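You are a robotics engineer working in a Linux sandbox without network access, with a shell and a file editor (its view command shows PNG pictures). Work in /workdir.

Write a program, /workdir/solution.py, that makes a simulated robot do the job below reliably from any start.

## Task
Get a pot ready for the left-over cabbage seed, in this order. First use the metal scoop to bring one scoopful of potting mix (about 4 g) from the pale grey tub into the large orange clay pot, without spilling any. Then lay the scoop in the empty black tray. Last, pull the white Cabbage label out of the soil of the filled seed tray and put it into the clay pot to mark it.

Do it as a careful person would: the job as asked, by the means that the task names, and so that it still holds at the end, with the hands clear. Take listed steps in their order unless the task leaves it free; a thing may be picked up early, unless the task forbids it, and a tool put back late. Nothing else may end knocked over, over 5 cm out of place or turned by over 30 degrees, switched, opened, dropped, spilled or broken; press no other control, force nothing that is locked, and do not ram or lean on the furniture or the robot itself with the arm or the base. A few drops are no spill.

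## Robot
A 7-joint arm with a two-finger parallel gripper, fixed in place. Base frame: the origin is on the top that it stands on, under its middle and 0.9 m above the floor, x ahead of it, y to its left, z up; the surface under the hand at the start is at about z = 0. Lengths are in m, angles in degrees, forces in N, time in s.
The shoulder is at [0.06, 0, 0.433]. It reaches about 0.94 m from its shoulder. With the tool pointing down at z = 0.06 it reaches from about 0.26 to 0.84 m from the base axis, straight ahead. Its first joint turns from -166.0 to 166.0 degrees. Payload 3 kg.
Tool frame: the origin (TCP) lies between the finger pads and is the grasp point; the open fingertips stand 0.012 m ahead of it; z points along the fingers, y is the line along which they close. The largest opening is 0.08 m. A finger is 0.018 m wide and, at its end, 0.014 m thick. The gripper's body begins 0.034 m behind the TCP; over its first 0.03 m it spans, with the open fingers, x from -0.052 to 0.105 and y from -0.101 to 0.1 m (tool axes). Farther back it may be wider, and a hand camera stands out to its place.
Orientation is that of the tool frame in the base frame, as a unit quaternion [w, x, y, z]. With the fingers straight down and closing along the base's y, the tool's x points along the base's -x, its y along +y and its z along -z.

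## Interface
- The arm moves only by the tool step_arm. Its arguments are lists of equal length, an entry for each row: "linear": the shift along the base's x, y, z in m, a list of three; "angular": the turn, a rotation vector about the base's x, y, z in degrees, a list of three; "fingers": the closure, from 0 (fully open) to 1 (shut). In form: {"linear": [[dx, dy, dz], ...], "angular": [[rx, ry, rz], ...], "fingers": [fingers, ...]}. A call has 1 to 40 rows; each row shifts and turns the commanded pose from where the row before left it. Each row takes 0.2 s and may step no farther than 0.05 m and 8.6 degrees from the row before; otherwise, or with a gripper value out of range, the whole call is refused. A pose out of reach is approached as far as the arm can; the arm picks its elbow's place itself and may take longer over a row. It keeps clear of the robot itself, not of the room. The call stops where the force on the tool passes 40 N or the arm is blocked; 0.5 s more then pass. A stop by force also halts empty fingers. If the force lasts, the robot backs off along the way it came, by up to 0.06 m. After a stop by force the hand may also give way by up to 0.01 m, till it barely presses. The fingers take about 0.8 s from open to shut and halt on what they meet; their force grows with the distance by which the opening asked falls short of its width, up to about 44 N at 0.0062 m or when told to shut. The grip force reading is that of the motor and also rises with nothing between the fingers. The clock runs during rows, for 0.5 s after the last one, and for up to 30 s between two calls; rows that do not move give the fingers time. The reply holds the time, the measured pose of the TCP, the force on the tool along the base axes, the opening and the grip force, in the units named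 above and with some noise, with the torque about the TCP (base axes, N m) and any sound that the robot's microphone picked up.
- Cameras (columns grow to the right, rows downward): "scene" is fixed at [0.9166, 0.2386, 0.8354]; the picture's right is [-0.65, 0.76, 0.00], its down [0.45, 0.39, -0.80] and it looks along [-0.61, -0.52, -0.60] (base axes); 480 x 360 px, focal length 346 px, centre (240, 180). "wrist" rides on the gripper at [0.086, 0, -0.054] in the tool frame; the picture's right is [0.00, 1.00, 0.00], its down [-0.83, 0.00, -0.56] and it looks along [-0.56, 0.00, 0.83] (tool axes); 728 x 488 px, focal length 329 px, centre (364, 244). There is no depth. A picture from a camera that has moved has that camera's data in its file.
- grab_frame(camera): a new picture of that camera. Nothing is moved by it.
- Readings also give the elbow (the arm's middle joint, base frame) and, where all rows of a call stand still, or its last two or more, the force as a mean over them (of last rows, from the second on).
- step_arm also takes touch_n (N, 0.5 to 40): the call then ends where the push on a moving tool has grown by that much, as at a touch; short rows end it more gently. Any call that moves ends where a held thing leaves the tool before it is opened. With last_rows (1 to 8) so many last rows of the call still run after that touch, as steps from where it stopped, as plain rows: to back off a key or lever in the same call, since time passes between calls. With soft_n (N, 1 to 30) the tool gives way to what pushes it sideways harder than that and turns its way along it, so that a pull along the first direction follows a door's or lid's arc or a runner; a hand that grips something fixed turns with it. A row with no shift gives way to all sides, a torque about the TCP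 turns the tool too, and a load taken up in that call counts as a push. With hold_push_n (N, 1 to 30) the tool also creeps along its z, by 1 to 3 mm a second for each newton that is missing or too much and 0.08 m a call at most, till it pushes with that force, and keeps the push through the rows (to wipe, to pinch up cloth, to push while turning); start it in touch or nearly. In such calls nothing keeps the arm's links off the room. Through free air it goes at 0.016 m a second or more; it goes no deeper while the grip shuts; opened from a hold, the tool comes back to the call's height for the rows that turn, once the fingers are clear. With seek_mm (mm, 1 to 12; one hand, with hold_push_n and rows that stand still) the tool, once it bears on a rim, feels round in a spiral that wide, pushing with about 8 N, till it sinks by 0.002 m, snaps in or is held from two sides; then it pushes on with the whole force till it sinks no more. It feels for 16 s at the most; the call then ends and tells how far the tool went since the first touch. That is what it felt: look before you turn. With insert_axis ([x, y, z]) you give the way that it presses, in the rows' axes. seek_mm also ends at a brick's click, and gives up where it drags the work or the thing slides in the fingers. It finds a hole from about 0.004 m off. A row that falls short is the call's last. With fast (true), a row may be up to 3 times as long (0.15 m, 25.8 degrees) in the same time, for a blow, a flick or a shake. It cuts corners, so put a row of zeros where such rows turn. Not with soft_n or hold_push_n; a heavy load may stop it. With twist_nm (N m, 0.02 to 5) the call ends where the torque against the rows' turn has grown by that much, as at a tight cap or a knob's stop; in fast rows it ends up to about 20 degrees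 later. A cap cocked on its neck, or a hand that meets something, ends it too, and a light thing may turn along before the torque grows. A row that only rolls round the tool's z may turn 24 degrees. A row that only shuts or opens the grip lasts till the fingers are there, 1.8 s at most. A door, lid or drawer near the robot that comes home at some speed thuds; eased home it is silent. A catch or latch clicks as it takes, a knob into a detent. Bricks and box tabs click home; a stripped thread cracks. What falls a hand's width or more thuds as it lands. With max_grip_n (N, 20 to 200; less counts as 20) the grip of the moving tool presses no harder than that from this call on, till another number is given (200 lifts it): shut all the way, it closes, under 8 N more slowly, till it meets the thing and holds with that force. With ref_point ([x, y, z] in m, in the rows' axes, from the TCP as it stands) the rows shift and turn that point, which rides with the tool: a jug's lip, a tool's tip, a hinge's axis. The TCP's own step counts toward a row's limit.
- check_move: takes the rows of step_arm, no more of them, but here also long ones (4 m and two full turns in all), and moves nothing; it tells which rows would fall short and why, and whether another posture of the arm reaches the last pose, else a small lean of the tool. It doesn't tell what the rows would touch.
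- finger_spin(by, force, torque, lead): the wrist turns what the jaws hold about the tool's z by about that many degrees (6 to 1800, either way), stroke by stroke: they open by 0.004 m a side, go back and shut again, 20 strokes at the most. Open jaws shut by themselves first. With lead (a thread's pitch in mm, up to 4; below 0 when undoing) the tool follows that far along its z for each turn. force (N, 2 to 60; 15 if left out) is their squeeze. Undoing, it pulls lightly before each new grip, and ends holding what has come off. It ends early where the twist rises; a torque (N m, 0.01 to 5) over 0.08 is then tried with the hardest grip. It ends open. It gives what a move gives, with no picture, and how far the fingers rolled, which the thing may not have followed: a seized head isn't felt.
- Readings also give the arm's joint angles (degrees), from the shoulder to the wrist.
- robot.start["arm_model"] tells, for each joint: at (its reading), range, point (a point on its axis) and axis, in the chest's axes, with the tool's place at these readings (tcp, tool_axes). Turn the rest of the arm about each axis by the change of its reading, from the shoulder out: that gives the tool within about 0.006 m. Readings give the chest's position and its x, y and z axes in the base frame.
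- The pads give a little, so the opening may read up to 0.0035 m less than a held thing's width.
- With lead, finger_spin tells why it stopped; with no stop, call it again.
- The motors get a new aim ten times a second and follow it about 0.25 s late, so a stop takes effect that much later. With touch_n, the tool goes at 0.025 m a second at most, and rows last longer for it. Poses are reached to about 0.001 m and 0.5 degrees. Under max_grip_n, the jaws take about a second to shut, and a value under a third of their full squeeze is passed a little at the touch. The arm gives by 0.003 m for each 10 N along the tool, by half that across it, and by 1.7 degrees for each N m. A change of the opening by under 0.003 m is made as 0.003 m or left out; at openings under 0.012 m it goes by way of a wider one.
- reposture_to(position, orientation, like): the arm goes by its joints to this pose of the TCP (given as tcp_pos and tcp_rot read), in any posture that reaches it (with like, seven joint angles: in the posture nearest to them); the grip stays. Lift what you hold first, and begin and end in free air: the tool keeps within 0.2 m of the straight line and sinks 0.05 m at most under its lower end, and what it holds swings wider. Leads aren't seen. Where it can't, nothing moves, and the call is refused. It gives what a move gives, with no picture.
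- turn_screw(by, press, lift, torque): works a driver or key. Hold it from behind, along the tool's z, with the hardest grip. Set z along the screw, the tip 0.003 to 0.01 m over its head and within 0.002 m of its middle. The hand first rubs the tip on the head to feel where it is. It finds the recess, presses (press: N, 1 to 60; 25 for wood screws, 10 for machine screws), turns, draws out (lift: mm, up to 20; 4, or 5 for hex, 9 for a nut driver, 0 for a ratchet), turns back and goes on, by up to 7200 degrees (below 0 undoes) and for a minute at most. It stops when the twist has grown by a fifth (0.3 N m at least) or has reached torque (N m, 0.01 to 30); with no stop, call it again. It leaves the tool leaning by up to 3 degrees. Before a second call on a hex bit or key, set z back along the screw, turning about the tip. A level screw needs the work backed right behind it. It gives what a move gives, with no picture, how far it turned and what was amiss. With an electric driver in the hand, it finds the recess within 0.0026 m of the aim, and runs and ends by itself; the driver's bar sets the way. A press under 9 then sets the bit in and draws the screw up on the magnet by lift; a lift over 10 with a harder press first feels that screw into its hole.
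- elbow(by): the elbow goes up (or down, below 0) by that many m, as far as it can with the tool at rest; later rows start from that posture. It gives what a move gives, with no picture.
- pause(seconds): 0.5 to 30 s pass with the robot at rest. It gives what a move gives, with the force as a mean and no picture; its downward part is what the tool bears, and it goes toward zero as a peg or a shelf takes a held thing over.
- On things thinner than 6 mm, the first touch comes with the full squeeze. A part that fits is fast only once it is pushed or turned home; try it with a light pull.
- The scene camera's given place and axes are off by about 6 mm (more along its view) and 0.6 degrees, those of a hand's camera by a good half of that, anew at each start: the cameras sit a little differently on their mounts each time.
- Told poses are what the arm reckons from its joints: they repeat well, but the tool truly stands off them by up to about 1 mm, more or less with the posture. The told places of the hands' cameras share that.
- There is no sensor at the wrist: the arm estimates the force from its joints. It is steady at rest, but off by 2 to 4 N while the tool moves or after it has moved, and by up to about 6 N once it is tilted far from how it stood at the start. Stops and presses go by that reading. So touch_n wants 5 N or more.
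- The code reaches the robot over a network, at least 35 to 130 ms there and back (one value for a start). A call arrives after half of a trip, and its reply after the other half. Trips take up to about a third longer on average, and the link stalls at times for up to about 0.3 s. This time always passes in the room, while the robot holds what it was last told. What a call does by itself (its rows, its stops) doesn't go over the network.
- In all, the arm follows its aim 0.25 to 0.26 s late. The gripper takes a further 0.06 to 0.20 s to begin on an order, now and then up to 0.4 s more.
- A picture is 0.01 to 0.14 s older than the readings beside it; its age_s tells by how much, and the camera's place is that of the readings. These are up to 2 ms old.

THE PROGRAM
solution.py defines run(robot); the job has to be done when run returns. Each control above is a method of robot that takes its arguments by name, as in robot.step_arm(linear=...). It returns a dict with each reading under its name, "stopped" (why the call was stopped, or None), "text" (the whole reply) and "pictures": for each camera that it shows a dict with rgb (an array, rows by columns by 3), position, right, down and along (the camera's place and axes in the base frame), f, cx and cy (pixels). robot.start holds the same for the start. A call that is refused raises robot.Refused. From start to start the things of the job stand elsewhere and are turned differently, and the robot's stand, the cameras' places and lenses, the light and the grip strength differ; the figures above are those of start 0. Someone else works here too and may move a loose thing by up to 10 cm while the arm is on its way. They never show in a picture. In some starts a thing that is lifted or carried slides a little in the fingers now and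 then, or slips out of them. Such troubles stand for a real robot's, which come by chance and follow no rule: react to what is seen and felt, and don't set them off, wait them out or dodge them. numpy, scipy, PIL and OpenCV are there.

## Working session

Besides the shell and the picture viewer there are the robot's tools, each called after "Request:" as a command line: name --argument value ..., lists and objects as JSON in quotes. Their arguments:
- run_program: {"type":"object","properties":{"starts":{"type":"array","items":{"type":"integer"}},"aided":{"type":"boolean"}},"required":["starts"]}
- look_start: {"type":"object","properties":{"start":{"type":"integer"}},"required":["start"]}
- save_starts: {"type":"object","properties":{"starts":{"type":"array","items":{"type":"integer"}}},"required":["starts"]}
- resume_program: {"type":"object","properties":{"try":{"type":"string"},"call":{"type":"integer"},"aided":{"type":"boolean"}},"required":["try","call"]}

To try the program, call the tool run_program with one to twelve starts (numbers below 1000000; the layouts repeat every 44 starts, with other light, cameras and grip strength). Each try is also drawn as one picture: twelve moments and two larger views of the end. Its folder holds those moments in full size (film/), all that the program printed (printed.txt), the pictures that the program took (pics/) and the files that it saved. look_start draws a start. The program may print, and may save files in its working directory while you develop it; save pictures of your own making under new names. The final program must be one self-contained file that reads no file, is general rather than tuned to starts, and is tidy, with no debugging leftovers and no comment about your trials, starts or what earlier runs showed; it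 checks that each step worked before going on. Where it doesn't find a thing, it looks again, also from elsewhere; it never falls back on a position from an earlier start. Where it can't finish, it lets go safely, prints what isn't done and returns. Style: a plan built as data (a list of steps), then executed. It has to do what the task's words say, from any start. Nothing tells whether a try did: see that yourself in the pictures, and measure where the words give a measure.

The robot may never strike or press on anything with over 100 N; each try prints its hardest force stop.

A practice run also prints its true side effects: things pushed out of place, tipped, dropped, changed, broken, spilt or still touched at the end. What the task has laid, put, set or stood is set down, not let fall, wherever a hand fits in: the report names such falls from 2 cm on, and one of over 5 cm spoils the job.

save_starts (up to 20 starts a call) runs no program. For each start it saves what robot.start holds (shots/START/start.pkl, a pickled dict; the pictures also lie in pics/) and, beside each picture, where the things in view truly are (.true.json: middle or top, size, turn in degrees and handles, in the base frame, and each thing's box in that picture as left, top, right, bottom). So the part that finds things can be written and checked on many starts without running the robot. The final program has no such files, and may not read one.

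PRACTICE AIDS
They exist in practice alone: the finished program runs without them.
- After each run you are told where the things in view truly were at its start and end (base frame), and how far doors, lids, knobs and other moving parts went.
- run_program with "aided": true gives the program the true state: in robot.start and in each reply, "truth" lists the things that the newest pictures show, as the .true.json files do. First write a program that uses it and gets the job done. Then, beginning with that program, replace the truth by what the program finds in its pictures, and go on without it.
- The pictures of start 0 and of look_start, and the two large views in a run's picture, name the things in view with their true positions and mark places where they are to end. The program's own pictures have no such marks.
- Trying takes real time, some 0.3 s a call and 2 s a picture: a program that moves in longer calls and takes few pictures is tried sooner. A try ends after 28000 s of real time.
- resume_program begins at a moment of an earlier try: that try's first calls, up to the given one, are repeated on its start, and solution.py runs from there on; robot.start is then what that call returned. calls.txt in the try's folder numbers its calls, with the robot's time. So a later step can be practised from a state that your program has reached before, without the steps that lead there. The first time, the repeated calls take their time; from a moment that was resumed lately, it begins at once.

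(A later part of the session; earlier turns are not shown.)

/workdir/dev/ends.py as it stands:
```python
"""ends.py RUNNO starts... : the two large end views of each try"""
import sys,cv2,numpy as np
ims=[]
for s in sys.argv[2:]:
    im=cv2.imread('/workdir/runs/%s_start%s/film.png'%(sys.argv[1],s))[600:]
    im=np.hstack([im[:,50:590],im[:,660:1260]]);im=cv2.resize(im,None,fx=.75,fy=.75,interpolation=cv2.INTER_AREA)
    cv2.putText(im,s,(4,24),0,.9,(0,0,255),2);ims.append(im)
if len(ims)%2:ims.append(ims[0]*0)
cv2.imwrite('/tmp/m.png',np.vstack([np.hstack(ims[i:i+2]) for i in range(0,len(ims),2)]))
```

```bash
cd /workdir && cat src/50_find.py
```

```text
# ---------------------------------------------------------------- finding things by their outlines and colours

def ramp(values, zero, one):
    return np.clip((values - zero) / (one - zero), 0, 1)


# A tint tells, from 0 to 1, how well Lab colours suit a thing.
def anything(light, red, yellow):
    return np.ones_like(light)


def orange(light, red, yellow):
    return ramp(red, 9, 17) * ramp(yellow, 6, 14)


def green(light, red, yellow):
    return ramp(red, -2, -8)


def pale(light, red, yellow):
    return ramp(light, 35, 52) * ramp(np.hypot(red, yellow - 2), 14, 8)


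def silver(light, red, yellow):
    return ramp(light, 25, 45) * ramp(np.hypot(red - 1, yellow + 2), 13, 7)


def black(light, red, yellow):
    return ramp(light, 52, 42) * ramp(light, -10, 12) * ramp(red + yellow, 7, 2)


def brown(light, red, yellow):
    return ramp(light, 52, 44) * ramp(light, 12, 19) * ramp(red + yellow, 6, 12)


def wire(points, radius=0.0):
    """Edges along a line of points, as rows: place, direction and the offset of the outline from the line."""
    points = np.array(points, float)
    steps = np.diff(points, axis=0)
    radius = np.broadcast_to(radius, len(points))
    return np.column_stack([points[:-1] + steps / 2, steps / np.linalg.norm(steps, axis=1, keepdims=True),
                            (radius[:-1] + radius[1:]) / 2])


def ring(radius, height, count=48):
    return np.array([unit(angle) * radius + [0, 0, height] for angle in np.linspace(0, 360, count + 1)])


def rectangle(half_length, half_width, height, spacing=0.015, rounding=0.015):
    sides = []
    for quarter, (out, along) in enumerate(2 * [(half_length, half_width), (half_width, half_length)]):
        ends = [(out, side * (along - rounding), height) for side in (-1, 1)]
        sides.append(wire(carry(turn('z', 90 * quarter), np.linspace(*ends, int(2 * along / spacing)))))
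    return np.vstack(sides)


@dataclass
class Look:
    """How a thing shows: its edges, points of its skin with their tint, and how it may lie on the bench."""
    edges: np.ndarray
    skin: np.ndarray
    tint: object
    least_edge: float
    freedom: tuple
    yaws: tuple = (0,)
    rest: np.ndarray = field(default_factory=shift)


def vessel_look(shape, tint, least_edge):
    rim, height = shape['rim'], shape['height']
    edges = np.vstack([wire(ring(rim, height - 0.001)), wire(ring(rim - shape['wall'], height, 24))])
    return Look(edges, ring(rim - shape['wall'] / 2 - 0.002, height - 0.002, 24), tint, least_edge,
                (0.004, 0.004, 0, 0, 0, 0))


def tray_look(half_length, half_width, height, floor, tint):
    skin = np.array(list(product(np.arange(-7, 8, 2) / 8 * half_length, np.arange(-3, 4, 2) / 4 * half_width, [floor])))
    return Look(rectangle(half_length, half_width, height), skin, tint, 0.5,
                (0.004, 0.004, 0, 0, 0, 1), np.arange(0, 180, 1.5))


def scoop_look():
    along = np.r_[np.linspace(0, 0.108, 14), 0.114, 0.119, 0.123, 0.127, 0.129, 0.13]
    x = np.linspace(-0.012, -0.076, 13)
    height, radius = (np.interp(-x, -HANDLE[:, 0], HANDLE[:, i]) for i in (1, 2))
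    axis = np.column_stack([x, 0 * x, height])
    butt = [(-0.078 - 0.006 * np.cos(angle), 0.0106 * np.sin(angle), 0.002) for angle in np.linspace(-1.2, 1.2, 4)]
    edges = [wire(bowl_point(along, -1)), wire(bowl_point(along, 1)), wire(axis, radius), wire(axis, -radius),
             wire(butt), wire(np.linspace(bowl_point(0, -1), bowl_point(0, 1), 13))]
    bowl = bowl_point(np.linspace(0.015, 0.1, 5)[:, None], np.linspace(-0.8, 0.8, 4)).reshape(-1, 3)
    return Look(np.vstack(edges), np.vstack([bowl, axis[::2]]), silver, 0.5,
                (0.004, 0.004, 0, 10, 0, 3), np.arange(0, 360, 4), shift(z=SCOOP_REST[2, 3]))


def label_look():
    lines = [((0, -0.009, 0), (0, 0.009, 0))] + [((0, y, -0.004), (0, y, -0.054)) for y in (-0.012, 0.012)]
    skin = np.array(list(product([0], (-0.007, 0, 0.007), np.linspace(-0.006, -0.052, 6))))
    return Look(np.vstack([wire(np.linspace(*line, 11)) for line in lines]), skin, pale, 0.5,
                (0.003, 0.003, 0, 0, 0, 15), np.arange(0, 180, 15), shift(z=LABEL_TOP))


def fallen_label_look():
    lines = [np.linspace((0, -0.009, 0), (0, 0.009, 0), 5)]
    for y in (-0.012, 0.012):
        lines += [np.linspace((0, y, -0.004), (0, y, -0.087), 12), np.linspace((0, y, -0.087), (0, 0, -0.102), 5)]
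    skin = np.array(list(product([0], (-0.007, 0, 0.007), np.linspace(-0.006, -0.085, 8))))
    return Look(np.vstack([wire(line) for line in lines]), skin, pale, 0.7, (0.003, 0.003, 0, 0, 0, 4),
                np.arange(0, 360, 6), shift(z=SEED_TRAY_HEIGHT + 0.002) @ turn('y', -90))


LOOKS = {'tub': vessel_look(VESSELS['tub'], pale, 0.42), 'pot': vessel_look(VESSELS['pot'], orange, 0.42),
         'green pot': vessel_look(VESSELS['green pot'], green, 0.4), 'scoop': scoop_look(),
         'label': label_look(), 'fallen label': fallen_label_look(),
         'tray': tray_look(*TRAY_HALF[:2], TRAY_HEIGHT, 0.03, black),
         'seed tray': tray_look(0.262, 0.1305, SEED_TRAY_HEIGHT, SEED_TRAY_HEIGHT, brown)}


def agreement(look, poses, views, blur):
    """For each pose: how well edges and tint agree with the views, and how many whole views that rests on."""
    places = carry(poses, look.edges[:, :3])
    ahead = places + look.edges[:, 3:6] @ np.swapaxes(poses[:, :3, :3], 1, 2) * 0.001
    edge, seen, tint, shown = np.zeros((4, len(poses)))
    for view in views:
        pixels = view.project(places)
        normal = (view.project(ahead) - pixels) * 1j
        normal /= np.abs(normal) + 1e-9
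        depth = np.maximum((places - view.camera[:3, 3]) @ view.camera[:3, 2], 0.01)
        pixels = pixels + normal * look.edges[:, 6] * view.focal / depth
        clear = view.sample(view.clear, pixels)
        edge += (clear * (view.sample(view.edges(blur), pixels) * planes(normal ** 2)).sum(axis=-1)).mean(axis=1)
        seen += clear.mean(axis=1)
        pixels = view.project(carry(poses, look.skin))
        clear = view.sample(view.clear, pixels)
        tint += (clear * view.sample(view.tinted(look.tint), pixels)).mean(axis=1)
        shown += clear.mean(axis=1)
    return edge / (seen + 0.08), tint / (shown + 0.02), seen


@dataclass
class Fit:
    pose: np.ndarray
    edge: float
    tint: float
    seen: float

    def holds(self, look, seen):
        return self.edge > look.least_edge and self.edge + self.tint > 1.15 and self.seen > seen

    def is_missing(self):
        return self.seen > 0.2 and (self.edge < 0.28 or self.edge + self.tint < 1)


def fitted(look, pose, views, freedom=None, frame=None, blurs=(2, 2, 2, 1, 1, 1, 1, 1), count=160):
    """The pose near a given one that agrees best with the views; it is free to shift and turn in a frame."""
    if frame is None:
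        frame = levelled(pose)
    rng = np.random.default_rng(0)
    middle, spread = np.zeros(6), np.diag(np.array(freedom or look.freedom, float))
    for blur in blurs:
        amounts = middle + rng.normal(size=(count, len(spread))) @ spread
        amounts[0] = middle
        edge, tint, _ = agreement(look, frame @ nudges(amounts) @ inverse(frame) @ pose, views, blur)
        best = amounts[np.argsort(-edge - tint)[:count // 10]]
        spread = np.vstack([(best - middle) * np.sqrt(0.6 / len(best)), spread * 0.35])
        middle = best.mean(axis=0)
    pose = frame @ nudges(middle) @ inverse(frame) @ pose
    return Fit(pose, *(value[0] for value in agreement(look, pose[None], views, blurs[-1])))


def candidates(look, views, area, reach, count, cell=0.004):
    """The likeliest poses within reach (x, y) of an area's middle, by correlation with plan views."""
    places = carry(look.rest, np.vstack([look.edges[:, :3], look.skin]))
    normals = look.edges[:, 3:6] @ look.rest[:3, :3].T @ [1j, -1, 0]
    spots = places @ [1, 1j, 0] + np.pad(normals * look.edges[:, 6], (0, len(look.skin)))
    heights = np.round(places[:, 2] / 0.008) * 0.008
    pad, half = int(np.abs(spots).max() / cell) + 1, (np.array(reach) / cell).astype(int)
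    x, y = np.meshgrid(*(np.arange(-size, size + 1) * cell for size in half + pad))

    def plan(height):
        total = np.zeros(x.shape + (4,), np.float32)
        for view in views:
            pixels = view.project(carry(area, np.dstack([x, y, 0 * x + height])))
            edges = cv2.GaussianBlur(planes(edge_field(view.sample(view.lab, pixels), 0.7)), (0, 0), 0.7)
            clear = cv2.erode(view.sample(view.clear, pixels), None)
            total += np.dstack([edges, view.sample(view.tinted(look.tint), pixels), 0 * x + 1]) * clear[..., None]
        return cv2.split(total / (total[..., 3:] + 0.3))

    plans = {height: plan(height) for height in np.unique(heights)}
    best, best_yaw = np.full((2, *x[pad:-pad, pad:-pad].shape), -np.inf)
    for yaw in look.yaws:
        spin = np.exp(1j * np.radians(yaw))
        score = np.zeros(best.shape, np.float32)
        for i, (spot, height) in enumerate(zip(np.round(spots * spin / cell) + pad * (1 + 1j), heights)):
            row, column = int(spot.imag), int(spot.real)
            window = np.s_[row:row + best.shape[0], column:column + best.shape[1]]
            if i < len(normals):
                weight = (normals[i] * spin) ** 2 / len(normals)
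                score += plans[height][0][window] * float(weight.real) + plans[height][1][window] * float(weight.imag)
            else:
                score += plans[height][2][window] * (0.6 / len(look.skin))
        best_yaw[score > best] = yaw
        best = np.maximum(best, score)
    peaks = np.argwhere(best == cv2.dilate(best, np.ones((7, 7))))
    return [area @ placed((*(peak[::-1] - half) * cell, 0), best_yaw[tuple(peak)]) @ look.rest
            for peak in peaks[np.argsort(-best[tuple(peaks.T)])[:count]]]


def found(look, views, area, reach, known=None):
    """The best fit in an area. A pose known from before is kept unless another is clearly better."""
    fits = [(fitted(look, pose, views), 0.0) for pose in candidates(look, views, area, reach, 5)]
    if known is not None:
        fits.append((fitted(look, known, views), 0.2))
    return max(fits, key=lambda entry: entry[0].edge + entry[0].tint + entry[1])[0]


def camera_mount(view):
    """The correction to the camera's told pose, from where the open fingers show in a picture."""
    lines = np.array([  # edges of one finger in the tool frame (mm)
        [(8.8, 49, -6.2), (8.8, 49, 6.5)], [(8, 48.1, -6.5), (-8, 48.3, -6.5)],
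        [(-8.8, 40.8, -6.4), (-8.8, 47.8, -6.4)], [(5, 42, 11.1), (5, 54, 11.1)],
        [(8.8, 53.9, -6.2), (8.8, 53.5, 6.5)], [(8.8, 55.4, -7.1), (10.5, 65, -23.7)],
        [(8.8, 48, -7.3), (10.5, 57.2, -23.8)], [(-8.8, 48.3, -6.5), (-10.5, 56.5, -21.2)]]) / 1000
    edges = np.vstack([wire(np.linspace(*line * [1, side, 1], 9)) for line in lines for side in (-1, 1)])
    look = Look(edges, edges[:1, :3], anything, 0.4, (0.003, 0.003, 0.005, 0, 0, 0.2))
    fit = fitted(look, view.tool, [view], frame=view.told, blurs=(8, 8, 4, 4, 4, 2, 2, 2, 1, 1, 1, 1), count=400)
    if fit.edge < look.least_edge:
        return np.eye(4)
    return inverse(view.told) @ view.tool @ inverse(fit.pose) @ view.told


def roll_of(grip):
    """The angle by which the fingers' closing line is rolled about the scoop's handle."""
    return np.degrees(np.arctan(grip[2, 1] / grip[1, 1]))


def scoop_in_hand(view, grip):
    """The held scoop's pose; from a known grip it may have slid, rolled, or swung about the closing line."""
    look, pose = replace(LOOKS['scoop'], tint=anything), view.tool @ inverse(grip)
    frame = shift(*view.tool[:3, 3] - pose[:3, 3]) @ pose @ turn('x', roll_of(grip))
    best = None
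    for swing in (0, 6, -6, 12, 18, 26):
        swung = frame @ turn('y', swing) @ inverse(frame) @ pose
        fit = fitted(look, swung, [view], (0.003, 0.0007, 0.0015, 4, 2.5, 0.7), frame,
                     blurs=(4, 4, 4, 2, 2, 2, 1, 1, 1), count=240)
        best = fit if best is None or fit.edge > best.edge else best
        if best.edge > 0.68:
            break
    return best


def load_of(view, scoop):
    """Grams of mix that show in the bowl, and the share of them that lies at the lip."""
    x = np.arange(0, 0.126, 0.0007)
    floor = carry(scoop, bowl_point(x[:, None], np.linspace(-0.7, 0.7, 80)) + [0, 0, GRAIN_WIDTH / 2])
    pixels = view.project(floor)
    left, right = view.project(carry(scoop, [(0.001, y, BOWL[0, 2]) for y in (0.03, -0.03)]))
    shown = (pixels.imag > 1) & (((pixels - left) / (right - left)).imag < -0.017)
    light = view.sample(view.lab[..., 0], pixels) * shown
    bright = np.percentile(light[shown], 80)
    bare = np.maximum(cv2.morphologyEx(light, cv2.MORPH_CLOSE, np.ones((71, 31))), 0.7 * bright)
    grain = np.median(np.r_[light[shown & (light < 0.42 * bare)], [0.18 * bright] * 100])
    dark = shown * ramp((light - grain) / (bare - grain), 0.27, 0.13)
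    sight = floor - view.camera[:3, 3]
    sight /= np.linalg.norm(sight, axis=-1, keepdims=True)
    area = np.abs((np.cross(*np.gradient(floor, axis=(0, 1))) * sight).sum(axis=-1))
    grams = (dark * area).sum(axis=1) * MIX_PER_AREA
    return grams.sum(), grams[x > 0.108].sum() / (grams.sum() + 0.1)


def label_shows_in(view, pot):
    """Whether something long and pale lies inside the pot."""
    shape = VESSELS['pot']
    inside = view.outline(carry(pot, ring(shape['rim'] - shape['wall'] - 0.004, shape['height']))) * view.clear
    light, red, yellow = cv2.split(view.lab)
    mask = (inside > 0) & (np.hypot(red, yellow) < 0.45 * light) & (light > 22)
    outlines = cv2.findContours(mask.astype(np.uint8), cv2.RETR_EXTERNAL, cv2.CHAIN_APPROX_SIMPLE)[0]
    longest = max((max(cv2.minAreaRect(outline)[1]) for outline in outlines), default=0)
    return longest / view.focal * np.linalg.norm(view.camera[:3, 3] - pot[:3, 3]) > 0.03
```

```bash
cd /workdir && cat src/60_moves.py
```

```text
# ---------------------------------------------------------------- grips and paths

def lifted(poses, *heights):
    return [shift(z=height) @ poses for height in heights]


def riding(balls, grip):
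    """A held thing's balls in the tool frame; a grip is the tool's pose in the thing's frame."""
    return np.column_stack([carry(inverse(grip), balls[:, :3]), balls[:, 3]]).tolist()


def handle_grip(back, lean, roll, flip, shallow=0.0):
    return shift(-back, 0, 0.001) @ turn('x', roll) @ shift(z=shallow) @ turn('y', -lean) @ turn('z', flip) @ DOWN


def dip_of(grip):
    """The angle by which the fingers point down across the scoop's length."""
    return np.degrees(np.arctan2(np.hypot(*grip[1:3, 2]), grip[0, 2]))


def working_grips():
    """Grips from behind, in which the hand's camera looks into the bowl."""
    choices = list(product((0.05, 0.043), (57, 53), (0, -11, 11, -22, 22)))
    return (np.array([handle_grip(back, lean, roll, 180) for back, lean, roll in choices]),
            np.array([(0.05 - back) * 20 + (57 - lean) / 20 + abs(roll) / 80 for back, lean, roll in choices]))


def fetching_grips():
    """Any grip on the handle's straight part, which serves to set the scoop elsewhere."""
    choices = list(product((0.054, 0.068), (-35, -15, 0, 25, 50), range(0, 360, 10), (0, 180), (0, 0.003)))
    return (np.array([handle_grip(*choice) for choice in choices]),
            np.array([4 * (back - 0.054) + abs(lean) / 300 + 30 * shallow for back, lean, _, _, shallow in choices]))


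def label_grips(most_skew):
    """Pinches of the label's faces at a top corner. Skew gains reach, but much of it wedges the label in the soil."""
    skews = np.linspace(-most_skew, most_skew, 7)
    choices = list(product((-1, 1), range(10, 91, 10), skews, (0, 180), (0.004, 0.008, 0.012)))
    grips = [shift(0, -side * aside, aside / 2 - 0.01) @ turn('z', side * 90 + skew) @ turn('y', dip + 90)
             @ turn('z', flip) for side, dip, skew, flip, aside in choices]
    return np.array(grips), np.array([(skew / 10) ** 2 + aside * 40 + (90 - dip) / 200
                                      for _, dip, skew, _, aside in choices])


# A path of the scoop lists, for its lip: the way ahead of a vessel's axis, the height, the pitch and the roll.
def hovering(shape):
    """Nose up over a vessel, where the camera sees the rim on both sides of the handle."""
    return 0.06, shape['height'] + 0.065, -10, 0


def digging_path(depth, top):
    """Down by the near wall and across the middle, so as not to shove the tub; then up, and far back."""
    return [hovering(VESSELS['tub']), (0, 0.16, 45, 0), (-0.012, 0.122, 60, 0), (-0.02, depth + 0.03, 66, 0),
            (-0.02, depth, 66, 0), (0.014, depth, 52, 0), (0.02, 0.05, 44, 0), (0.022, 0.08, 36, 0),
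            (0.025, 0.14, 20, 0), (0.02, 0.18, -5, 0), (0.02, 0.21, -15, 0), (0.02, top, -30, 0), (0.02, top, -48, 0)]


def pouring_path(shape, over):
    """The lip curls up and keeps mix back, so the scoop is rolled over as well as tipped."""
    path = [(0.01, 0.05, -8, 0), (0, 0.01, 18, 0), (0, -0.008, 35, 0), (0.012, -0.022, 47, np.copysign(30, over)),
            (0.015, -0.022, 47, over), (0.015, 0.06, 47, over)]
    return [hovering(shape)] + [(ahead, shape['height'] + height, pitch, roll) for ahead, height, pitch, roll in path]


def scoop_moves(paths, place, grip, prices=0.0):
    """Each of the paths at a place, from every side that faces the robot."""
    yaws = heading(place[:3, 3] - SHOULDER) + np.arange(-105, 106, 15)
    keys = [[placed(place[:3, 3], yaw) @ placed((ahead, 0, height), 0, pitch)
             @ shift(*-SCOOP_LIP) @ turn('x', roll) @ grip for ahead, height, pitch, roll in path]
            for yaw, path in product(yaws, paths)]
    return Moves(np.swapaxes(keys, 0, 1), np.resize(prices, len(keys)), finger_balls(0.022), gap=0.008)


def pouring_moves(scene, name, grip, rolls=(-140, 140)):
    paths = [pouring_path(VESSELS[name], over) for over in rolls]
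    return scoop_moves(paths, scene[name], grip, (140 - np.abs(rolls)) / 50)


def looking_moves(target, bearing, back, height):
    """Poses that show a target clear of the fingers, from above and back along a bearing."""
    tools, prices = [], []
    for swing, part, roll in product((0, -15, 15), (1, 0.75, 1.25), range(0, 360, 45)):
        eye = target - unit(bearing + swing) * back * part + [0, 0, height]
        dip = np.degrees(np.arctan2(height, back * part))
        tools.append(placed(eye, bearing + swing, dip + 90) @ turn('z', roll) @ turn('x', -8) @ inverse(HAND_CAMERA))
        prices.append(abs(swing) / 150 + abs(part - 1) / 3)
    return Moves([tools], np.array(prices), finger_balls(0.08), gap=0.03)


def scoop_room(poses, scene):
    """Distance from scoops in these poses to the things around them, the bench left aside."""
    points = carry(np.array(poses), SCOOP_BALLS[:, :3])
    return (things_gap(points, scene) - SCOOP_BALLS[:, 3]).min(axis=-1)


def headroom(poses, scene):
    """The least room that scoops have while they are lifted straight up."""
    return scoop_room(lifted(poses, 0.02, 0.05, 0.08, 0.11), scene).min(axis=0)


def on_bench(poses, scene):
    """Whether scoops in these poses lie between things that stand on the bench, and so away from its edges."""
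    feet = [ring(0.13, 0), carry(scene['scoop'], SCOOP_BALLS[:, :3])]
    feet += [carry(scene[name], corners(-TRAY_HALF, TRAY_HALF)) for name in ('tray', 'seed tray')]
    sides = ConvexHull(np.vstack(feet)[:, :2]).equations
    bowl = carry(poses, [(0, 0, 0), (0.08, 0, 0)])[..., :2]
    return (bowl @ sides[:, :2].T + sides[:, 2] < 0.001).all(axis=(-1, -2))


def route_is_free(route, scene):
    poses = np.array(dense(route, 0.02))
    room = scoop_room(poses, scene).min()
    return on_bench(poses, scene).all() and room > min(0.012, scoop_room(route[0], scene) - 0.002)


def grasping_moves(poses, grips, prices):
    tools = (poses[:, None] @ grips).reshape(-1, 4, 4)
    return Moves(lifted(tools, 0.11, 0.04, 0), np.tile(prices, len(poses)), finger_balls(0.044), gap=0.002)


def taking_moves(scene):
    return grasping_moves(scene['scoop'][None], *working_grips())


def regrasp_places(scene, near):
    """Free places between the stand and the tub where the scoop can be given a working grip, and their costs."""
    toward = shift(SHOULDER[0]) @ turn('z', heading(scene['tub'][:3, 3] - SHOULDER))
    spots = np.random.default_rng(0).uniform([0.15, -0.25, 0, 0, 0, -180], [0.6, 0.25, 0, 0, 0, 180], (12000, 6))
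    poses = toward @ nudges(spots) @ inverse(SCOOP_MIDDLE) @ SCOOP_REST
    poses = poses[on_bench(poses, scene) & (scoop_room(poses, scene) > 0.02)][:1200]
    room = headroom(poses, scene)
    poses, room = poses[room > 0.02], room[room > 0.02]
    moves = grasping_moves(poses, working_grips()[0][:1], [0.0])
    index, cost = replace(moves, gap=0.004).possible(scene, near, 2500)
    return poses[index[cost < 0.6]], (cost + np.exp(-room[index] / 0.02))[cost < 0.6]


def fetching_moves(scene, near):
    """Take the scoop any way that suits and set it down for a working grip."""
    scoop = scene['scoop']
    grips, prices = fetching_grips()
    index, prices = grasping_moves(scoop[None], grips, prices).possible(scene, near, 900)
    grips, prices = grips[index[prices < 1]][:30], prices[prices < 1][:30]
    places, costs = regrasp_places(scene, near)
    if not len(grips) or not len(places):
        raise Unreachable('the handle lies out of reach')
    costs = costs + rows_along([scoop, places]) / 60
    routes = []
    for i, lift in product(cheapest(costs, 60), (0.015, 0.15)):
        route = [scoop, shift(z=lift) @ scoop, *lifted(places[i], lift, 0.012, 0.001)]
        if route_is_free(route, scene):
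            routes.append((route, costs[i] + lift * 5))
    choices = list(product(zip(grips, prices), sorted(routes, key=lambda route: route[1])[:24]))
    keys = [lifted(scoop @ grip, 0.11, 0.04) + [pose @ grip for pose in route] + lifted(route[-1] @ grip, 0.11)
            for (grip, _), (route, _) in choices]
    if not choices:
        raise Unreachable('the scoop cannot be lifted here')
    prices = np.array([price + cost for (_, price), (_, cost) in choices])
    return Moves(np.swapaxes(keys, 0, 1), prices, finger_balls(0.044), gap=0.002)


def drawing_moves(scene, near):
    """Press the shut fingers into the bowl and draw the scoop out to where its handle lies free."""
    scoop = scene['scoop']
    floor = levelled(scoop) @ shift(z=BOWL[:, 3].min())
    presses = np.array([floor @ placed((x, 0, 0), toward, lean) @ turn('z', spin)
                        @ shift(z=0.012 + 0.007 * np.tan(np.radians(lean))) @ DOWN for x, lean, toward, spin
                        in product((0.05, 0.07), (10, 22, 33), range(0, 360, 20), (0, -25, 25, 180))])
    hand = [(0, y, -0.02, 0.012) for y in (-0.012, 0.012)]
    index, _ = Moves(lifted(presses, 0.09, 0), 0.0, hand, gap=0.004).possible(scene, near, 1500)
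    pulls = []
    for bearing, length in product(range(0, 360, 15), (0.07, 0.1, 0.13, 0.16)):
        pull = shift(*unit(bearing) * length)
        handle = carry(pull @ scoop, [(-0.04, 0, 0.04)])[0]
        cramp = max(0, 0.3 - np.hypot(*(handle - SHOULDER)[:2])) + max(0, 0.1 - things_gap(handle, scene))
        if route_is_free([scoop, pull @ scoop], scene):
            pulls.append((pull, 15 * cramp + 2 * length))
    choices = list(product(index[:30], sorted(pulls, key=lambda pull: pull[1])[:16]))
    if not choices:
        raise Unreachable('the scoop lies out of reach')
    keys = [lifted(presses[i], 0.09, 0.012, 0) + lifted(pull @ presses[i], 0, 0.11) for i, (pull, _) in choices]
    return Moves(np.swapaxes(keys, 0, 1), np.array([price for _, (_, price) in choices]), hand, gap=0.004)


def laying_moves(scene, grip):
    """A scoop that has sagged in the fingers meets the floor with its lip and swings back as it is lowered."""
    roll = np.clip(-roll_of(grip), -11, 11)
    floor = scene['tray'] @ shift(z=TRAY_FLOOR + SCOOP_REST[2, 3])
    poses = np.array([floor @ placed((x, y, 0), yaw, 0, roll) @ inverse(SCOOP_MIDDLE)
                      for x, y, yaw in product(np.linspace(-0.12, 0.12, 7), (-0.03, 0, 0.03), range(0, 360, 15))])
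    room = scoop_room(poses, scene)
    poses, room = poses[room > 0.02], room[room > 0.02]
    tools = poses @ grip @ turn('y', min(0.0, dip_of(grip) - 32))
    return Moves(lifted(tools, 0.15, 0.07, 0.014, 0.001), np.exp(-room / 0.025), finger_balls(0.04), gap=0.002)


def pulling_moves(scene, name, most_skew):
    """Take the label by its faces if it stands, and by its edges if it has fallen."""
    if name == 'label':
        grips, prices = label_grips(most_skew)
        return Moves(lifted(scene[name] @ grips, 0.06, 0.045, 0.03, 0.015, 0), prices, finger_balls(0.026))
    grips = [shift(0.012, 0, -0.025) @ turn('y', -90 - lean) @ turn('z', flip)
             for lean, flip in product(range(-30, 31, 10), (0, 180))]
    return Moves(lifted(scene[name] @ np.array(grips), 0.06, 0.012, 0), np.repeat(np.linspace(0.6, 0, 7), 2))


def sliding_moves(scene, pull):
    """Press the shut fingers on the middle of the seed tray and slide it over the bench."""
    tray = scene['seed tray']
    rim = carry(shift(*pull) @ tray, rectangle(*TRAY_HALF[:2], TRAY_HEIGHT)[:, :3])
    if things_gap(rim, {name: scene[name] for name in scene if name != 'seed tray'}).min() < 0.01:
        raise Unreachable('there is no room to slide the seed tray')
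    middle = tray @ shift(z=SEED_TRAY_HEIGHT + 0.012)
    presses = np.array([middle @ turn('z', yaw) @ DOWN for yaw in range(0, 360, 20)])
    return Moves(lifted(presses, 0.11, 0.012, 0) + lifted(shift(*pull) @ presses, 0, 0.11))


def planting_moves(scene, grip, opening):
    """The label as deep in the pot as the hand allows; it may be tipped far about the fingers' closing line."""
    across = turn('z', 90 * round(abs(grip[1, 1]))) @ shift(z=0.05) @ grip
    turns = [placed((0, 0, 0), yaw, pitch, roll) @ across
             for yaw, pitch, roll in product(range(0, 360, 20), (0, -20, 20), range(-75, 76, 15))]
    choices = list(product(np.arange(0.066, 0.125, 0.007), [tool for tool in turns if tool[2, 2] < -0.7]))
    tools = np.array([scene['pot'] @ shift(z=height) @ tool for height, tool in choices])
    return Moves(lifted(tools, 0.17, 0.08, 0.02, 0), np.array([height * 40 for height, _ in choices]),
                 finger_balls(opening) + riding(LABEL_BALLS, grip), gap=0.005)
```

```bash
cd /workdir && sed -n 1,250p src/70_job.py
```

```text
# ---------------------------------------------------------------- what the robot knows of the job

FOUND, READY, SCOOP_HELD, FILLED = 'things found', 'scoop within reach', 'scoop in hand', 'scoop filled'
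POURED, EMPTIED, LAID = 'mix in the pot', 'scoop empty', 'scoop in the tray'
LABEL_READY, LABEL_HELD, MARKED = 'label within reach', 'label in hand', 'label in the pot'
TIDY, CLEAR = 'seed tray in its place', 'hand clear'
SCOOPFUL = 4.1  # g
SEED_TRAY_PRESS = 0.009  # how far the arm is sprung against the seed tray to slide it
SURVEY = [(0, 0.55), (30, 0.62), (0, 0.27), (-30, 0.62), (50, 0.27), (-50, 0.27), (75, 0.55), (-75, 0.55),
          (115, 0.45), (-115, 0.45)]  # bearing from the tub and distance of the spots to look at


class Job:
    """The arm, the places of the things, and what is done so far."""

    def __init__(self, robot):
        self.robot, self.arm = robot, Arm(robot)
        picture = self.picture()
        self.white = white_of(picture)
        self.mount = camera_mount(View(picture, self.white, np.eye(4)))
        self.scene, self.facts = {}, set()
        self.holding, self.grip, self.taken_at, self.loaded = None, np.eye(4), None, False
        self.lip_height, self.digs = 0.027, 0
        self.label, self.jams = 'label', 0
        self.seed_tray_home, self.slides = None, 0

    def picture(self):
        return self.robot.grab_frame(camera='wrist')['pictures']['wrist']

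    def view(self, needs_scoop=False):
        """A new picture; it also tells how a held scoop sits in the fingers now."""
        self.arm.settle()
        view = View(self.picture(), self.white, self.mount).hide_robot(self.arm.opening)
        if SCOOP_HELD in self.facts:
            fit = scoop_in_hand(view, self.grip)
            if fit.edge > 0.55:
                self.hold('scoop', inverse(fit.pose) @ view.tool)
            elif needs_scoop:
                raise Shifted('the scoop does not show as it should in the fingers')
            scoop = view.tool @ inverse(self.grip)
            view.hide(carry(scoop, SCOOP_BALLS[:-len(HANDLE), :3]))
            view.hide(carry(scoop, corners((-0.085, -0.011, -0.011), (0, 0.011, 0.011))))
        return view

    def load(self):
        view = self.view(needs_scoop=True)
        return load_of(view, view.tool @ inverse(self.grip))

    def hold(self, name, grip):
        self.holding, self.grip = name, grip
        self.arm.held = riding(SCOOP_BALLS if name == 'scoop' else LABEL_BALLS, grip)

    def release(self, opening):
        """Open the fingers and note where that leaves what they held."""
        if self.holding:
            self.scene[self.holding] = self.arm.pose @ inverse(self.grip)
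        self.holding, self.loaded = None, False
        self.facts -= {READY, SCOOP_HELD, FILLED, LABEL_HELD}
        self.arm.open(opening)

    def travel(self, moves, then=None):
        """Go to the start of the best of some moves; a loaded scoop stays level on the way."""
        if self.loaded:
            return self.arm.glide(moves, self.scene)
        return self.arm.approach(moves, self.scene, then)

    def look_at(self, target, swing, back, height):
        """A view of a point from the robot's side or swung round it, as a list; empty if it can't be had."""
        bearing = heading(target - SHOULDER) + swing
        if SCOOP_HELD in self.facts:
            beside = shift(*target[:2]) @ shift(*unit(bearing + 90) * 0.14)
            moves = scoop_moves([[(0, max(0.28, height - 0.15), -10, 0)]], beside, self.grip)
        else:
            moves = looking_moves(target, bearing, back, height)
        try:
            self.travel(moves)
        except Unreachable:
            return []
        return [self.view()]

    def locate(self, name, views, area, reach, seen=0.6, known=None):
        fit = found(LOOKS[name], views, area, reach, known) if views else None
        if fit and fit.holds(LOOKS[name], seen):
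            self.scene[name] = fit.pose
            return True
        return False

    def find(self, name):
        """Look for a thing around its last place, from one side after another."""
        last = self.scene[name][:3, 3] * [1, 1, 0]
        known = None if name == 'scoop' else self.scene[name]
        near = np.hypot(*(last - SHOULDER)[:2]) < 0.4
        height = 0.55 if 'tray' in name else 0.33
        views = []
        for swing, reach in ((0, 0.14), (80, 0.2), (-80, 0.3), (180, 0.4)):
            views += self.look_at(last, swing + 180 * near, 0.1, min(0.62, height + reach - 0.14))
            if self.locate(name, views, shift(*last), (reach, reach), known=known):
                return views
        del self.scene[name]
        self.facts.discard(FOUND)
        raise Setback(f'the {name} is not to be seen')

    def lined_up(self, name, moves, then=None):
        """Go to the start of the best of some moves at a thing, and fit that move to what is seen from there."""
        return self.checked(name, moves[self.travel(moves, then)])

    def checked(self, name, keys):
        """Look whether a thing is still in its place, and fit a move at it to what is seen."""
        place, grip = self.scene[name], self.grip
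        fit = fitted(LOOKS[name], place, [self.view()])
        if fit.holds(LOOKS[name], 0.2):
            self.scene[name] = fit.pose
        elif fit.is_missing():
            self.arm.rise()
            self.find(name)
            raise Setback(f'the {name} was not where it had been')
        adapted = levelled(self.scene[name]) @ inverse(levelled(place)) @ np.array(keys) @ inverse(grip) @ self.grip
        if np.linalg.norm((adapted - keys)[:, :3, 3], axis=1).max() > 0.02:
            raise Setback(f'the way to the {name} has changed')
        return list(adapted)

    def confirm(self, name):
        """A last look at a thing before the fingers go round it."""
        if fitted(LOOKS[name], self.scene[name], [self.view()], (0.0015, 0.001, 0, 4, 0, 0.5)).is_missing():
            raise Setback(f'the {name} was not where it had been')

    def reach_down(self, keys):
        if self.arm.move(keys, 0.01, touch_n=12) and np.linalg.norm((self.arm.pose - keys[-1])[:3, 3]) > 0.004:
            raise Setback('something was in the way of the hand')

    def touch_down(self, keys):
        """Go to a pose, and on to a second and a little beyond, until the fingertips touch."""
        self.reach_down(keys[:1])
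        self.arm.move(lifted(keys[1], -0.008), 0.002, touch_n=6)

    def pinch(self, name, least, most, closure=1.0):
        """Shut the fingers on a thing and check by their opening that they have it."""
        self.arm.set_fingers(closure)
        if not least < self.arm.opening < most:
            self.arm.open(min(0.08, self.arm.opening + 0.025))
            raise Setback(f'the fingers missed the {name}')
        self.taken_at = self.arm.aim
        self.hold(name, inverse(self.scene[name]) @ self.arm.aim)

    def set_down(self, keys, opening):
        """Lower a held thing through two poses, to the second of them slowly and by touch, and let go."""
        self.reach_down(keys[:1])
        self.arm.move(keys[1:], 0.002, touch_n=7)
        self.release(opening)

    def slide(self, name, moves, depth):
        """Set the shut fingers on a thing, press by a depth beyond the touch, and take it along."""
        keys = self.lined_up(name, moves)
        self.arm.open(0)
        self.touch_down(keys[1:3])
        press = shift(z=self.arm.pose[2, 3] - keys[2][2, 3] - depth)
        self.arm.move([press @ keys[2], press @ keys[3]], 0.006)
        self.scene[name] = keys[3] @ inverse(keys[2]) @ self.scene[name]
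        self.arm.move(keys[4:], 0.02)
        self.arm.open(0.044)


# ---------------------------------------------------------------- the steps

def survey(job):
    """Look over the bench until all the things are found."""
    wanted = {'tub', 'pot', 'tray', 'seed tray'} | (set() if job.facts & {SCOOP_HELD, LAID} else {'scoop'})
    views, facing = [job.view()], heading(job.arm.pose[:3, 3] - SHOULDER)
    for count, (bearing, distance) in enumerate(SURVEY):
        if 'tub' in job.scene:
            facing = heading(job.scene['tub'][:3, 3] - SHOULDER)
        spot = SHOULDER * [1, 1, 0] + unit(facing + bearing) * distance
        views += job.look_at(spot, 0, 0.07, 0.65) if distance > 0.4 else job.look_at(spot, 180, 0.13, 0.5)
        for name in sorted((wanted | {'green pot'} if count >= 3 else {'tub'}) - set(job.scene)):
            job.locate(name, views, shift(0.25), (0.8, 1.0), seen=0.65)
        if wanted <= set(job.scene):
            return
    raise Setback('not found: ' + ', '.join(sorted(wanted - set(job.scene))))


def bring_scoop_into_reach(job):
    """Move the scoop, where it lies awkwardly, until its handle can be taken from behind."""
    for moves_left in range(4, -1, -1):
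        job.find('scoop')
        costs = taking_moves(job.scene).possible(job.scene, job.arm.joints, 900)[1]
        if headroom(job.scene['scoop'], job.scene) > 0.008 and (costs < 1).any():
            return
        if not moves_left:
            raise Setback('the scoop did not come into reach')
        try:
            fetch_scoop(job)
        except Unreachable:
            job.slide('scoop', drawing_moves(job.scene, job.arm.joints), 0.0005)


def grasp_scoop(job, moves, thinnest):
    """Shut the fingers on the handle at the third pose of a move; gives the move's poses."""
    keys = job.lined_up('scoop', moves)
    job.arm.open(0.044)
    job.reach_down(keys[1:2])
    job.confirm('scoop')
    job.reach_down(keys[2:3])
    job.pinch('scoop', thinnest, 0.026)
    return keys


def fetch_scoop(job):
    keys = grasp_scoop(job, fetching_moves(job.scene, job.arm.joints), 0.011)
    job.arm.move(keys[3:5], 0.025, 6)
    job.set_down(keys[5:7], 0.044)
    job.arm.move(keys[7:], 0.02)


def take_scoop(job):
    job.facts.discard(READY)
    keys = grasp_scoop(job, taking_moves(job.scene), 0.016)
    job.facts.add(SCOOP_HELD)
    job.arm.move(keys[:1], 0.02)


def fill_scoop(job):
    """Dig until the bowl holds about a scoopful; what is too much or too little goes back."""
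    while job.digs < 20:
        if job.loaded:
            tip_out(job, 'tub')
            check_empty(job, 'tub')
        job.view()
        if not (22 < dip_of(job.grip) < 45 and -0.066 < job.grip[0, 3] < -0.035):
            raise Shifted('the scoop has shifted in the fingers')
        grams = weigh(job, dig(job))
        if abs(grams - SCOOPFUL) < min(0.45 + 0.04 * job.digs, 0.75):
            return
        job.lip_height = np.clip(job.lip_height + np.clip((grams - SCOOPFUL) * 0.0009, -0.003, 0.003), 0.016, 0.04)
    raise Setback('no dig brought up a scoopful')


def dig(job):
    """Take up mix and hold it nose up over the tub; gives the last three poses of the way."""
    moves = scoop_moves([digging_path(job.lip_height, top) for top in (0.28, 0.34)], job.scene['tub'], job.grip)
    keys = job.lined_up('tub', moves, then=pouring_moves(job.scene, 'pot', job.grip))
    job.arm.move(keys[1:3], 0.03)
    keys = job.checked('tub', keys)
    job.arm.move(keys[2:4], 0.015)
    job.loaded, job.digs = True, job.digs + 1
    job.arm.move(keys[4:8], 0.006, 2)
    job.arm.move(keys[8:12], 0.015, 4)
    return keys[10:]


def weigh(job, keys):
```

```bash
cd /workdir && sed -n 250,490p src/70_job.py
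```

```text
def weigh(job, keys):
    """Rock the bowl back, farther each time, until the mix has spread out; judge it by the area that it covers."""
    level, rest, back = keys
    loads = []
    for pose in between(rest, back, 1, 1.51)[4:]:
        job.arm.move([pose, pose, rest], 0.03)
        grams, at_lip = job.load()
        loads.append(grams)
        if at_lip < 0.08 or not 0.3 < grams / SCOOPFUL < 1.7:
            break
    job.arm.move([level], 0.02, 4)
    return np.mean(sorted(loads)[-3:])


def tip_out(job, name):
    """Turn the scoop over in a vessel, with its lip below the rim."""
    keys = job.lined_up(name, pouring_moves(job.scene, name, job.grip, (-140, -115, 115, 140)))
    job.arm.move(keys[1:3], 0.012, 4)
    keys = job.checked(name, keys)
    job.arm.move(keys[3:5], 0.008, 3)
    job.arm.move(keys[5:6], 0.008, 6)
    job.arm.settle()
    job.arm.move([keys[6], keys[1]], 0.03)


def check_empty(job, name):
    """See that the scoop is empty, and tip it again while crumbs stay at its lip."""
    for crumbs in (0.25, 0.25, 0.6, 1.0):
        if job.load()[0] < crumbs:
            job.loaded = False
            return
        tip_out(job, name)
    raise Shifted('the scoop does not come out empty')


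def pour_into_pot(job):
    tip_out(job, 'pot')


def finish_pouring(job):
    check_empty(job, 'pot')


def lay_scoop(job):
    keys = job.lined_up('tray', laying_moves(job.scene, job.grip))
    job.reach_down(keys[1:2])
    keys = job.checked('tray', keys)
    job.set_down(keys[2:], 0.04)
    job.arm.move(keys[:1], 0.02)
    if not job.locate('scoop', [job.view()], shift(*job.scene['scoop'][:2, 3], TRAY_FLOOR), (0.05, 0.05)):
        job.find('scoop')
    outline = carry(inverse(job.scene['tray']) @ job.scene['scoop'], SCOOP_BALLS[:, :3])
    if (np.abs(outline[:, :2]) > TRAY_HALF[:2]).any():
        raise Setback('the scoop does not lie in the tray')


def find_label(job):
    """Find the label, which stands in the soil or, after a slip, may lie on it."""
    views = job.find('seed tray')
    tray = job.scene['seed tray']
    ends = carry(tray, [(x, 0, SEED_TRAY_HEIGHT) for x in (-0.17, 0.17)])
    ends = sorted(ends, key=lambda end: -np.linalg.norm(end - SHOULDER))
    for end, swing in product(ends, (-25, 25, 70)):
        views += job.look_at(end, swing, 0.2, 0.3)
        if job.locate('label', views, tray, TRAY_HALF[:2] + 0.01, seen=1.2):
            middle = job.scene['label'][:3, 3] - [0, 0, 0.025]
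            close = [view for swing in (0, -45, 45) for view in job.look_at(middle, swing, 0.17, 0.17)]
            if job.locate('label', close, shift(*middle[:2]), (0.03, 0.03), seen=1.5):
                job.scene['label'] = fitted(LOOKS['label'], job.scene['label'], close,
                                            (0.002, 0.002, 0.003, 2, 2, 5), count=400).pose
                return 'label'
        if job.locate('fallen label', views, tray, TRAY_HALF[:2] + 0.03, seen=1.5):
            return 'fallen label'
    raise Setback('the label is not to be seen')


def seed_tray_offset(job):
    return job.scene['seed tray'][:3, 3] - job.seed_tray_home if job.slides else np.zeros(3)


def label_moves(job):
    return pulling_moves(job.scene, job.label, 4 if job.jams else 9.5)


def bring_label_into_reach(job):
    """Slide the seed tray nearer if the label is too far out."""
    while True:
        job.label = find_label(job)
        if len(label_moves(job).possible(job.scene, job.arm.joints, 900)[0]):
            return
        if np.linalg.norm(seed_tray_offset(job)) > 0.11 or job.slides == 6:
            raise Unreachable('the label is out of reach')
        if not job.slides:
            job.seed_tray_home = job.scene['seed tray'][:3, 3]
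        job.slides += 1
        pull = 0.04 * unit(heading(SHOULDER - job.scene[job.label][:3, 3]))
        job.slide('seed tray', sliding_moves(job.scene, pull), SEED_TRAY_PRESS)


def pull_label(job):
    job.facts.discard(LABEL_READY)
    moves = label_moves(job)
    keys = moves[job.travel(moves)]
    job.confirm(job.label)
    if job.label == 'label':
        job.arm.open(0.026)
        job.reach_down(keys[1:])
        job.pinch(job.label, 0.0003, 0.004)
    else:
        job.arm.open(0.04)
        job.touch_down(keys[1:])
        job.pinch(job.label, 0.0222, 0.026, closure=0.74)
    job.facts.add(LABEL_HELD)
    if job.arm.move(keys[:1], 0.008, touch_n=8 + 5 * job.jams):
        job.jams += 1
        job.set_down([job.arm.aim, keys[-1]], job.arm.opening + 0.022)
        raise Setback('the label is wedged in the soil')
    job.arm.move(lifted(keys[0], 0.02))


def put_label_in_pot(job):
    opening = job.arm.opening + 0.013
    keys = job.lined_up('pot', planting_moves(job.scene, job.grip, opening))
    job.reach_down(keys[1:2])
    keys = job.checked('pot', keys)
    job.set_down(keys[2:], opening)
    job.arm.move(keys[:1], 0.02)
    job.arm.open(0.08)
    if label_shows_in(job.view(), job.scene['pot']):
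        return
    for swing in (0, 90, -90):
        views = job.look_at(job.scene['pot'][:3, 3], swing, 0.1, 0.36)
        if any(label_shows_in(view, job.scene['pot']) for view in views):
            return
    raise Setback('the label does not show in the pot')


def restore_seed_tray(job):
    """Slide the seed tray back if it was drawn nearer."""
    if np.linalg.norm(seed_tray_offset(job)) > 0.02:
        job.slide('seed tray', sliding_moves(job.scene, -seed_tray_offset(job)), SEED_TRAY_PRESS)
        job.arm.open(0.08)
        job.find('seed tray')
    if np.linalg.norm(seed_tray_offset(job)) > 0.02:
        raise Setback('the seed tray is not back in its place')


def move_clear(job):
    job.arm.rise()


def put_back(job):
    """Set the held thing down where it was taken."""
    keys = lifted(job.taken_at, 0.13, 0.014, 0.001)
    job.travel(Moves(np.array(keys)[:, None], gap=0.001))
    job.set_down(keys[1:], job.arm.opening + 0.022)
    job.arm.move(keys[:1], 0.02)


def recover(job, trouble):
    """After a setback: be rid of a grip that is lost or of no use, and make room."""
    if job.holding and not job.arm.held:
        job.release(0.044)
    if job.holding == 'scoop' and (isinstance(trouble, (Unreachable, Shifted)) or SCOOP_HELD not in job.facts):
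        let_go(job)
    job.arm.rise()


def let_go(job):
    """Give up with an empty hand."""
    with suppress(Setback):
        if job.loaded and 'tub' in job.scene:
            tip_out(job, 'tub')
            job.loaded = False
    with suppress(Setback):
        if job.arm.held:
            put_back(job)
    if job.arm.held:
        job.arm.move(lifted(job.arm.aim, -job.arm.aim[2, 3]), 0.002, touch_n=7)
        job.release(job.arm.opening + 0.022)
    job.arm.rise()


# ---------------------------------------------------------------- the plan

@dataclass(frozen=True)
class Step:
    """An action and the fact that it brings about. The first step whose fact is missing is the next to run."""
    action: object
    result: str
    needless_after: tuple = ()
    attempts: int = 6


PLAN = [
    Step(survey, FOUND, (TIDY,), attempts=4),
    Step(bring_scoop_into_reach, READY, (SCOOP_HELD, LAID), attempts=12),
    Step(take_scoop, SCOOP_HELD, (LAID,), attempts=12),
    Step(fill_scoop, FILLED, (POURED,), attempts=12),
    Step(pour_into_pot, POURED),
    Step(finish_pouring, EMPTIED),
    Step(lay_scoop, LAID),
    Step(bring_label_into_reach, LABEL_READY, (LABEL_HELD, MARKED), attempts=8),
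    Step(pull_label, LABEL_HELD, (MARKED,), attempts=8),
    Step(put_label_in_pot, MARKED, attempts=8),
    Step(restore_seed_tray, TIDY, attempts=4),
    Step(move_clear, CLEAR),
]


def open_steps(job):
    return [step for step in PLAN if not job.facts & {step.result, *step.needless_after}]


def run(robot):
    job, tried = Job(robot), Counter()
    while steps := open_steps(job):
        step = steps[0]
        if tried[step] == step.attempts:
            with suppress(Setback, robot.Refused):
                let_go(job)
            print('Not done:', ', '.join(step.result for step in steps))
            return
        tried[step] += 1
        try:
            step.action(job)
            job.facts.add(step.result)
        except (Setback, robot.Refused) as trouble:
            print(f'{step.action.__name__}: {trouble}')
            with suppress(Setback, robot.Refused):
                recover(job, trouble)
    print('Done.')
```

```bash
cd /workdir && cat dev/u3.py | head -40; echo ------; cat dev/u7.py | head -60; echo -----; cat dev/resume.py; cat build.sh; ls shots | head -50 | tr '\n' ' '; ls dev
```

```text
import sys,re,time
import glob,numpy as np
src=''.join(open(f).read() for f in sorted(glob.glob('/workdir/src/[1-7]*.py')))
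exec(src)
class R:
    class Refused(Exception):pass
    def __init__(s,J,w=.0213):
        s.J=np.array(J,float);s.w=w;s.start=s.reply();s.trace=[]
    def reply(s):
        P=frames(s.J[None])[0,7];x,y,z,w=Rotation.from_matrix(P[:3,:3]).as_quat()
        return {'stopped':None,'text':'','tcp_pos':P[:3,3].tolist(),'tcp_rot':[w,x,y,z],'joint angles':s.J.tolist(),'gripper_width':s.w}
    def step_arm(s,linear,angular,fingers,**k):
        P=frames(s.J[None])[0,7]
        for l,a in zip(linear,angular):
            P=P.copy();P[:3,3]+=l;P[:3,:3]=Rotation.from_rotvec(a,degrees=True).as_matrix()@P[:3,:3]
            J,m=follow(s.J[None],P[None],4);s.J=J[0];s.trace.append(P)
        return s.reply()
    def check_move(s,**k):return ''
def sc(**k):return {n.replace('_',' '):placed((v[0],v[1],0),v[2] if len(v)>2 else 0) for n,v in k.items()}
if __name__=='__main__':
    scene=sc(tub=(.315,-.4145),green_pot=(.1464,-.8527),pot=(.2916,-.6577),seed_tray=(.6519,-.3323,98.7),tray=(.0428,-.5024,89.7))
    r=R([-11.3, 59.4, -19.1, 82.2, -28.3, 95.3, -34.8]);a=Arm(r)
    grip=inverse(placed((0.4286,-0.3774,0.1621),-163,-7.8,.1))@a.pose
    a.held=riding(SCOOP_BALLS,grip)
    moves=scoop_moves([digging_path(.0274,top) for top in (0.28,0.34)],scene['tub'],grip)
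    then=pouring_moves(scene,'pot',grip)
    c=moves.onward(a.joints[None],scene)[0];print(c.round(2))
    for i in cheapest(c,5):
        there=follow(a.joints[None],moves[i][0][None],10)[0]
        own,after=moves.cost_from(there,np.array([i]),scene);print(i,own,after.round(),then.onward(after,scene).min())
    t=time.time();n=a.approach(moves,scene,then);print(n,time.time()-t,len(r.trace),np.array(r.trace)[::3,:3,3].round(2),r.J.round())
------
exec(open('/workdir/dev/u4.py').read().split("def work(c)")[0])
C=[c for p in('runs/039_start1464/log.txt','runs/024_start25/log.txt') for c in cases(p) if c[1]=='lay_scoop']
for run,n,last,tt,J,w,grip,scene in C:
    m=laying_moves(scene,grip);ix,c=m.possible(scene,np.array(J),900)
    print(run,tt,J,'dip %.1f roll %.1f'%(dip_of(grip),roll_of(grip)),len(m.prices),len(ix),c[:5].round(2))
    index,goals,cost,after=m.options(scene,np.array(J),900);print(goals[:4].round())
    out=[]
    for seed in range(6):
        r=R(J,w);a=Arm(r);a.held=riding(SCOOP_BALLS,grip);a.chance=np.random.default_rng(seed);t=time.time()
        try:a.approach(m,scene);P=np.array(r.trace)[:,:3,3];out.append('%d/%.2f/%.1fs'%(len(P),P[:,2].max(),time.time()-t))
        except Unreachable:out.append('none')
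    print(out)
-----


def resumed(robot, scene):
    r = robot.step_arm(linear=[[0, 0, 0]], angular=[[0, 0, 0]], fingers=[0.0])
    r = robot.pause(seconds=0.6)
    job = Job(robot)
    job.arm.reading, job.arm.fingers = r, 0.0
    job.arm.aim = job.arm.pose
    job.scene = dict(scene)
    job.facts = {FOUND, POURED, LAID}
    return job


S12 = {'tub': shift(.543, -.233), 'pot': shift(.808, -.449), 'tray': placed((.454, -.541, 0), -45),
       'seed tray': placed((.769, .012, 0), -36), 'green pot': shift(.778, -.707)}
S29 = {'tub': shift(.6025, .1953), 'pot': shift(.910, .2212), 'tray': placed((.6018, -.0622, 0), 0),
       'seed tray': placed((.4369, .5489, 0), 9), 'green pot': shift(.9555, .0503)}
S19 = {'tub': shift(.6116, .2095), 'pot': shift(.928, .205), 'tray': placed((.65, -.109, 0), 0),
       'seed tray': placed((.485, .501, 0), 9), 'green pot': shift(1.0, 0)}
#!/bin/bash
cd /workdir; cat src/[1-7]*.py > solution.py; for f in "$@"; do cat dev/$f.py >> solution.py; done
0 1 10 11 12 13 14 15 16 17 18 19 2 20 21 22 23 24 25 26 27 28 29 3 30 31 4 5 6 7 8 9 ba.py
base.py
cam.py
data.py
e1.py
e2.py
e3.py
e4.py
e5.py
e6.py
e7.py
e8.py
ed.py
emu.py
ends.py
exp1.py
exp10.py
exp2.py
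exp3.py
exp4.py
exp5.py
exp6.py
exp7.py
exp8.py
exp9.py
feas.py
final_v1.py
fitrim.py
kin0.py
lay.py
lg.sh
mock.py
mockall.py
mont.py
pic.py
pulls.py
region.py
resume.py
run1.py
run2.py
run3.py
run4.py
run5.py
run6.py
run7.py
run8.py
rv.py
slips.py
src_v2
t1.py
t10.py
t11.py
t12.py
t13.py
t14.py
t15.py
t16.py
t17.py
t18.py
t19.py
t2.py
t20.py
t21.py
t22.py
t23.py
t24.py
t25.py
t26.py
t27.py
t28.py
t29.py
t3.py
t30.py
t4.py
t5.py
t6.py
t7.py
t8.py
t9.py
trace.py
u1.py
u2.py
u3.py
u4.py
u5.py
u6.py
u7.py
x0.npy
```

```bash
cd /workdir && python3 dev/ends.py 040 2010 2055 2100 2145 2190 2235 2280 2325 2370 2415 2460 2505; grep -h "slipped" runs/03[6-9]*/printed.txt runs/040*/printed.txt | sed 's/(w [0-9.]* h [0-9]*) *//g' | sort | uniq -c
```

```text
      4 bring_scoop_into_reach: it slipped out of the fingers
      2 fill_scoop: it slipped out of the fingers
      1 pull_label: it slipped out of the fingers
     12 take_scoop: it slipped out of the fingers
```

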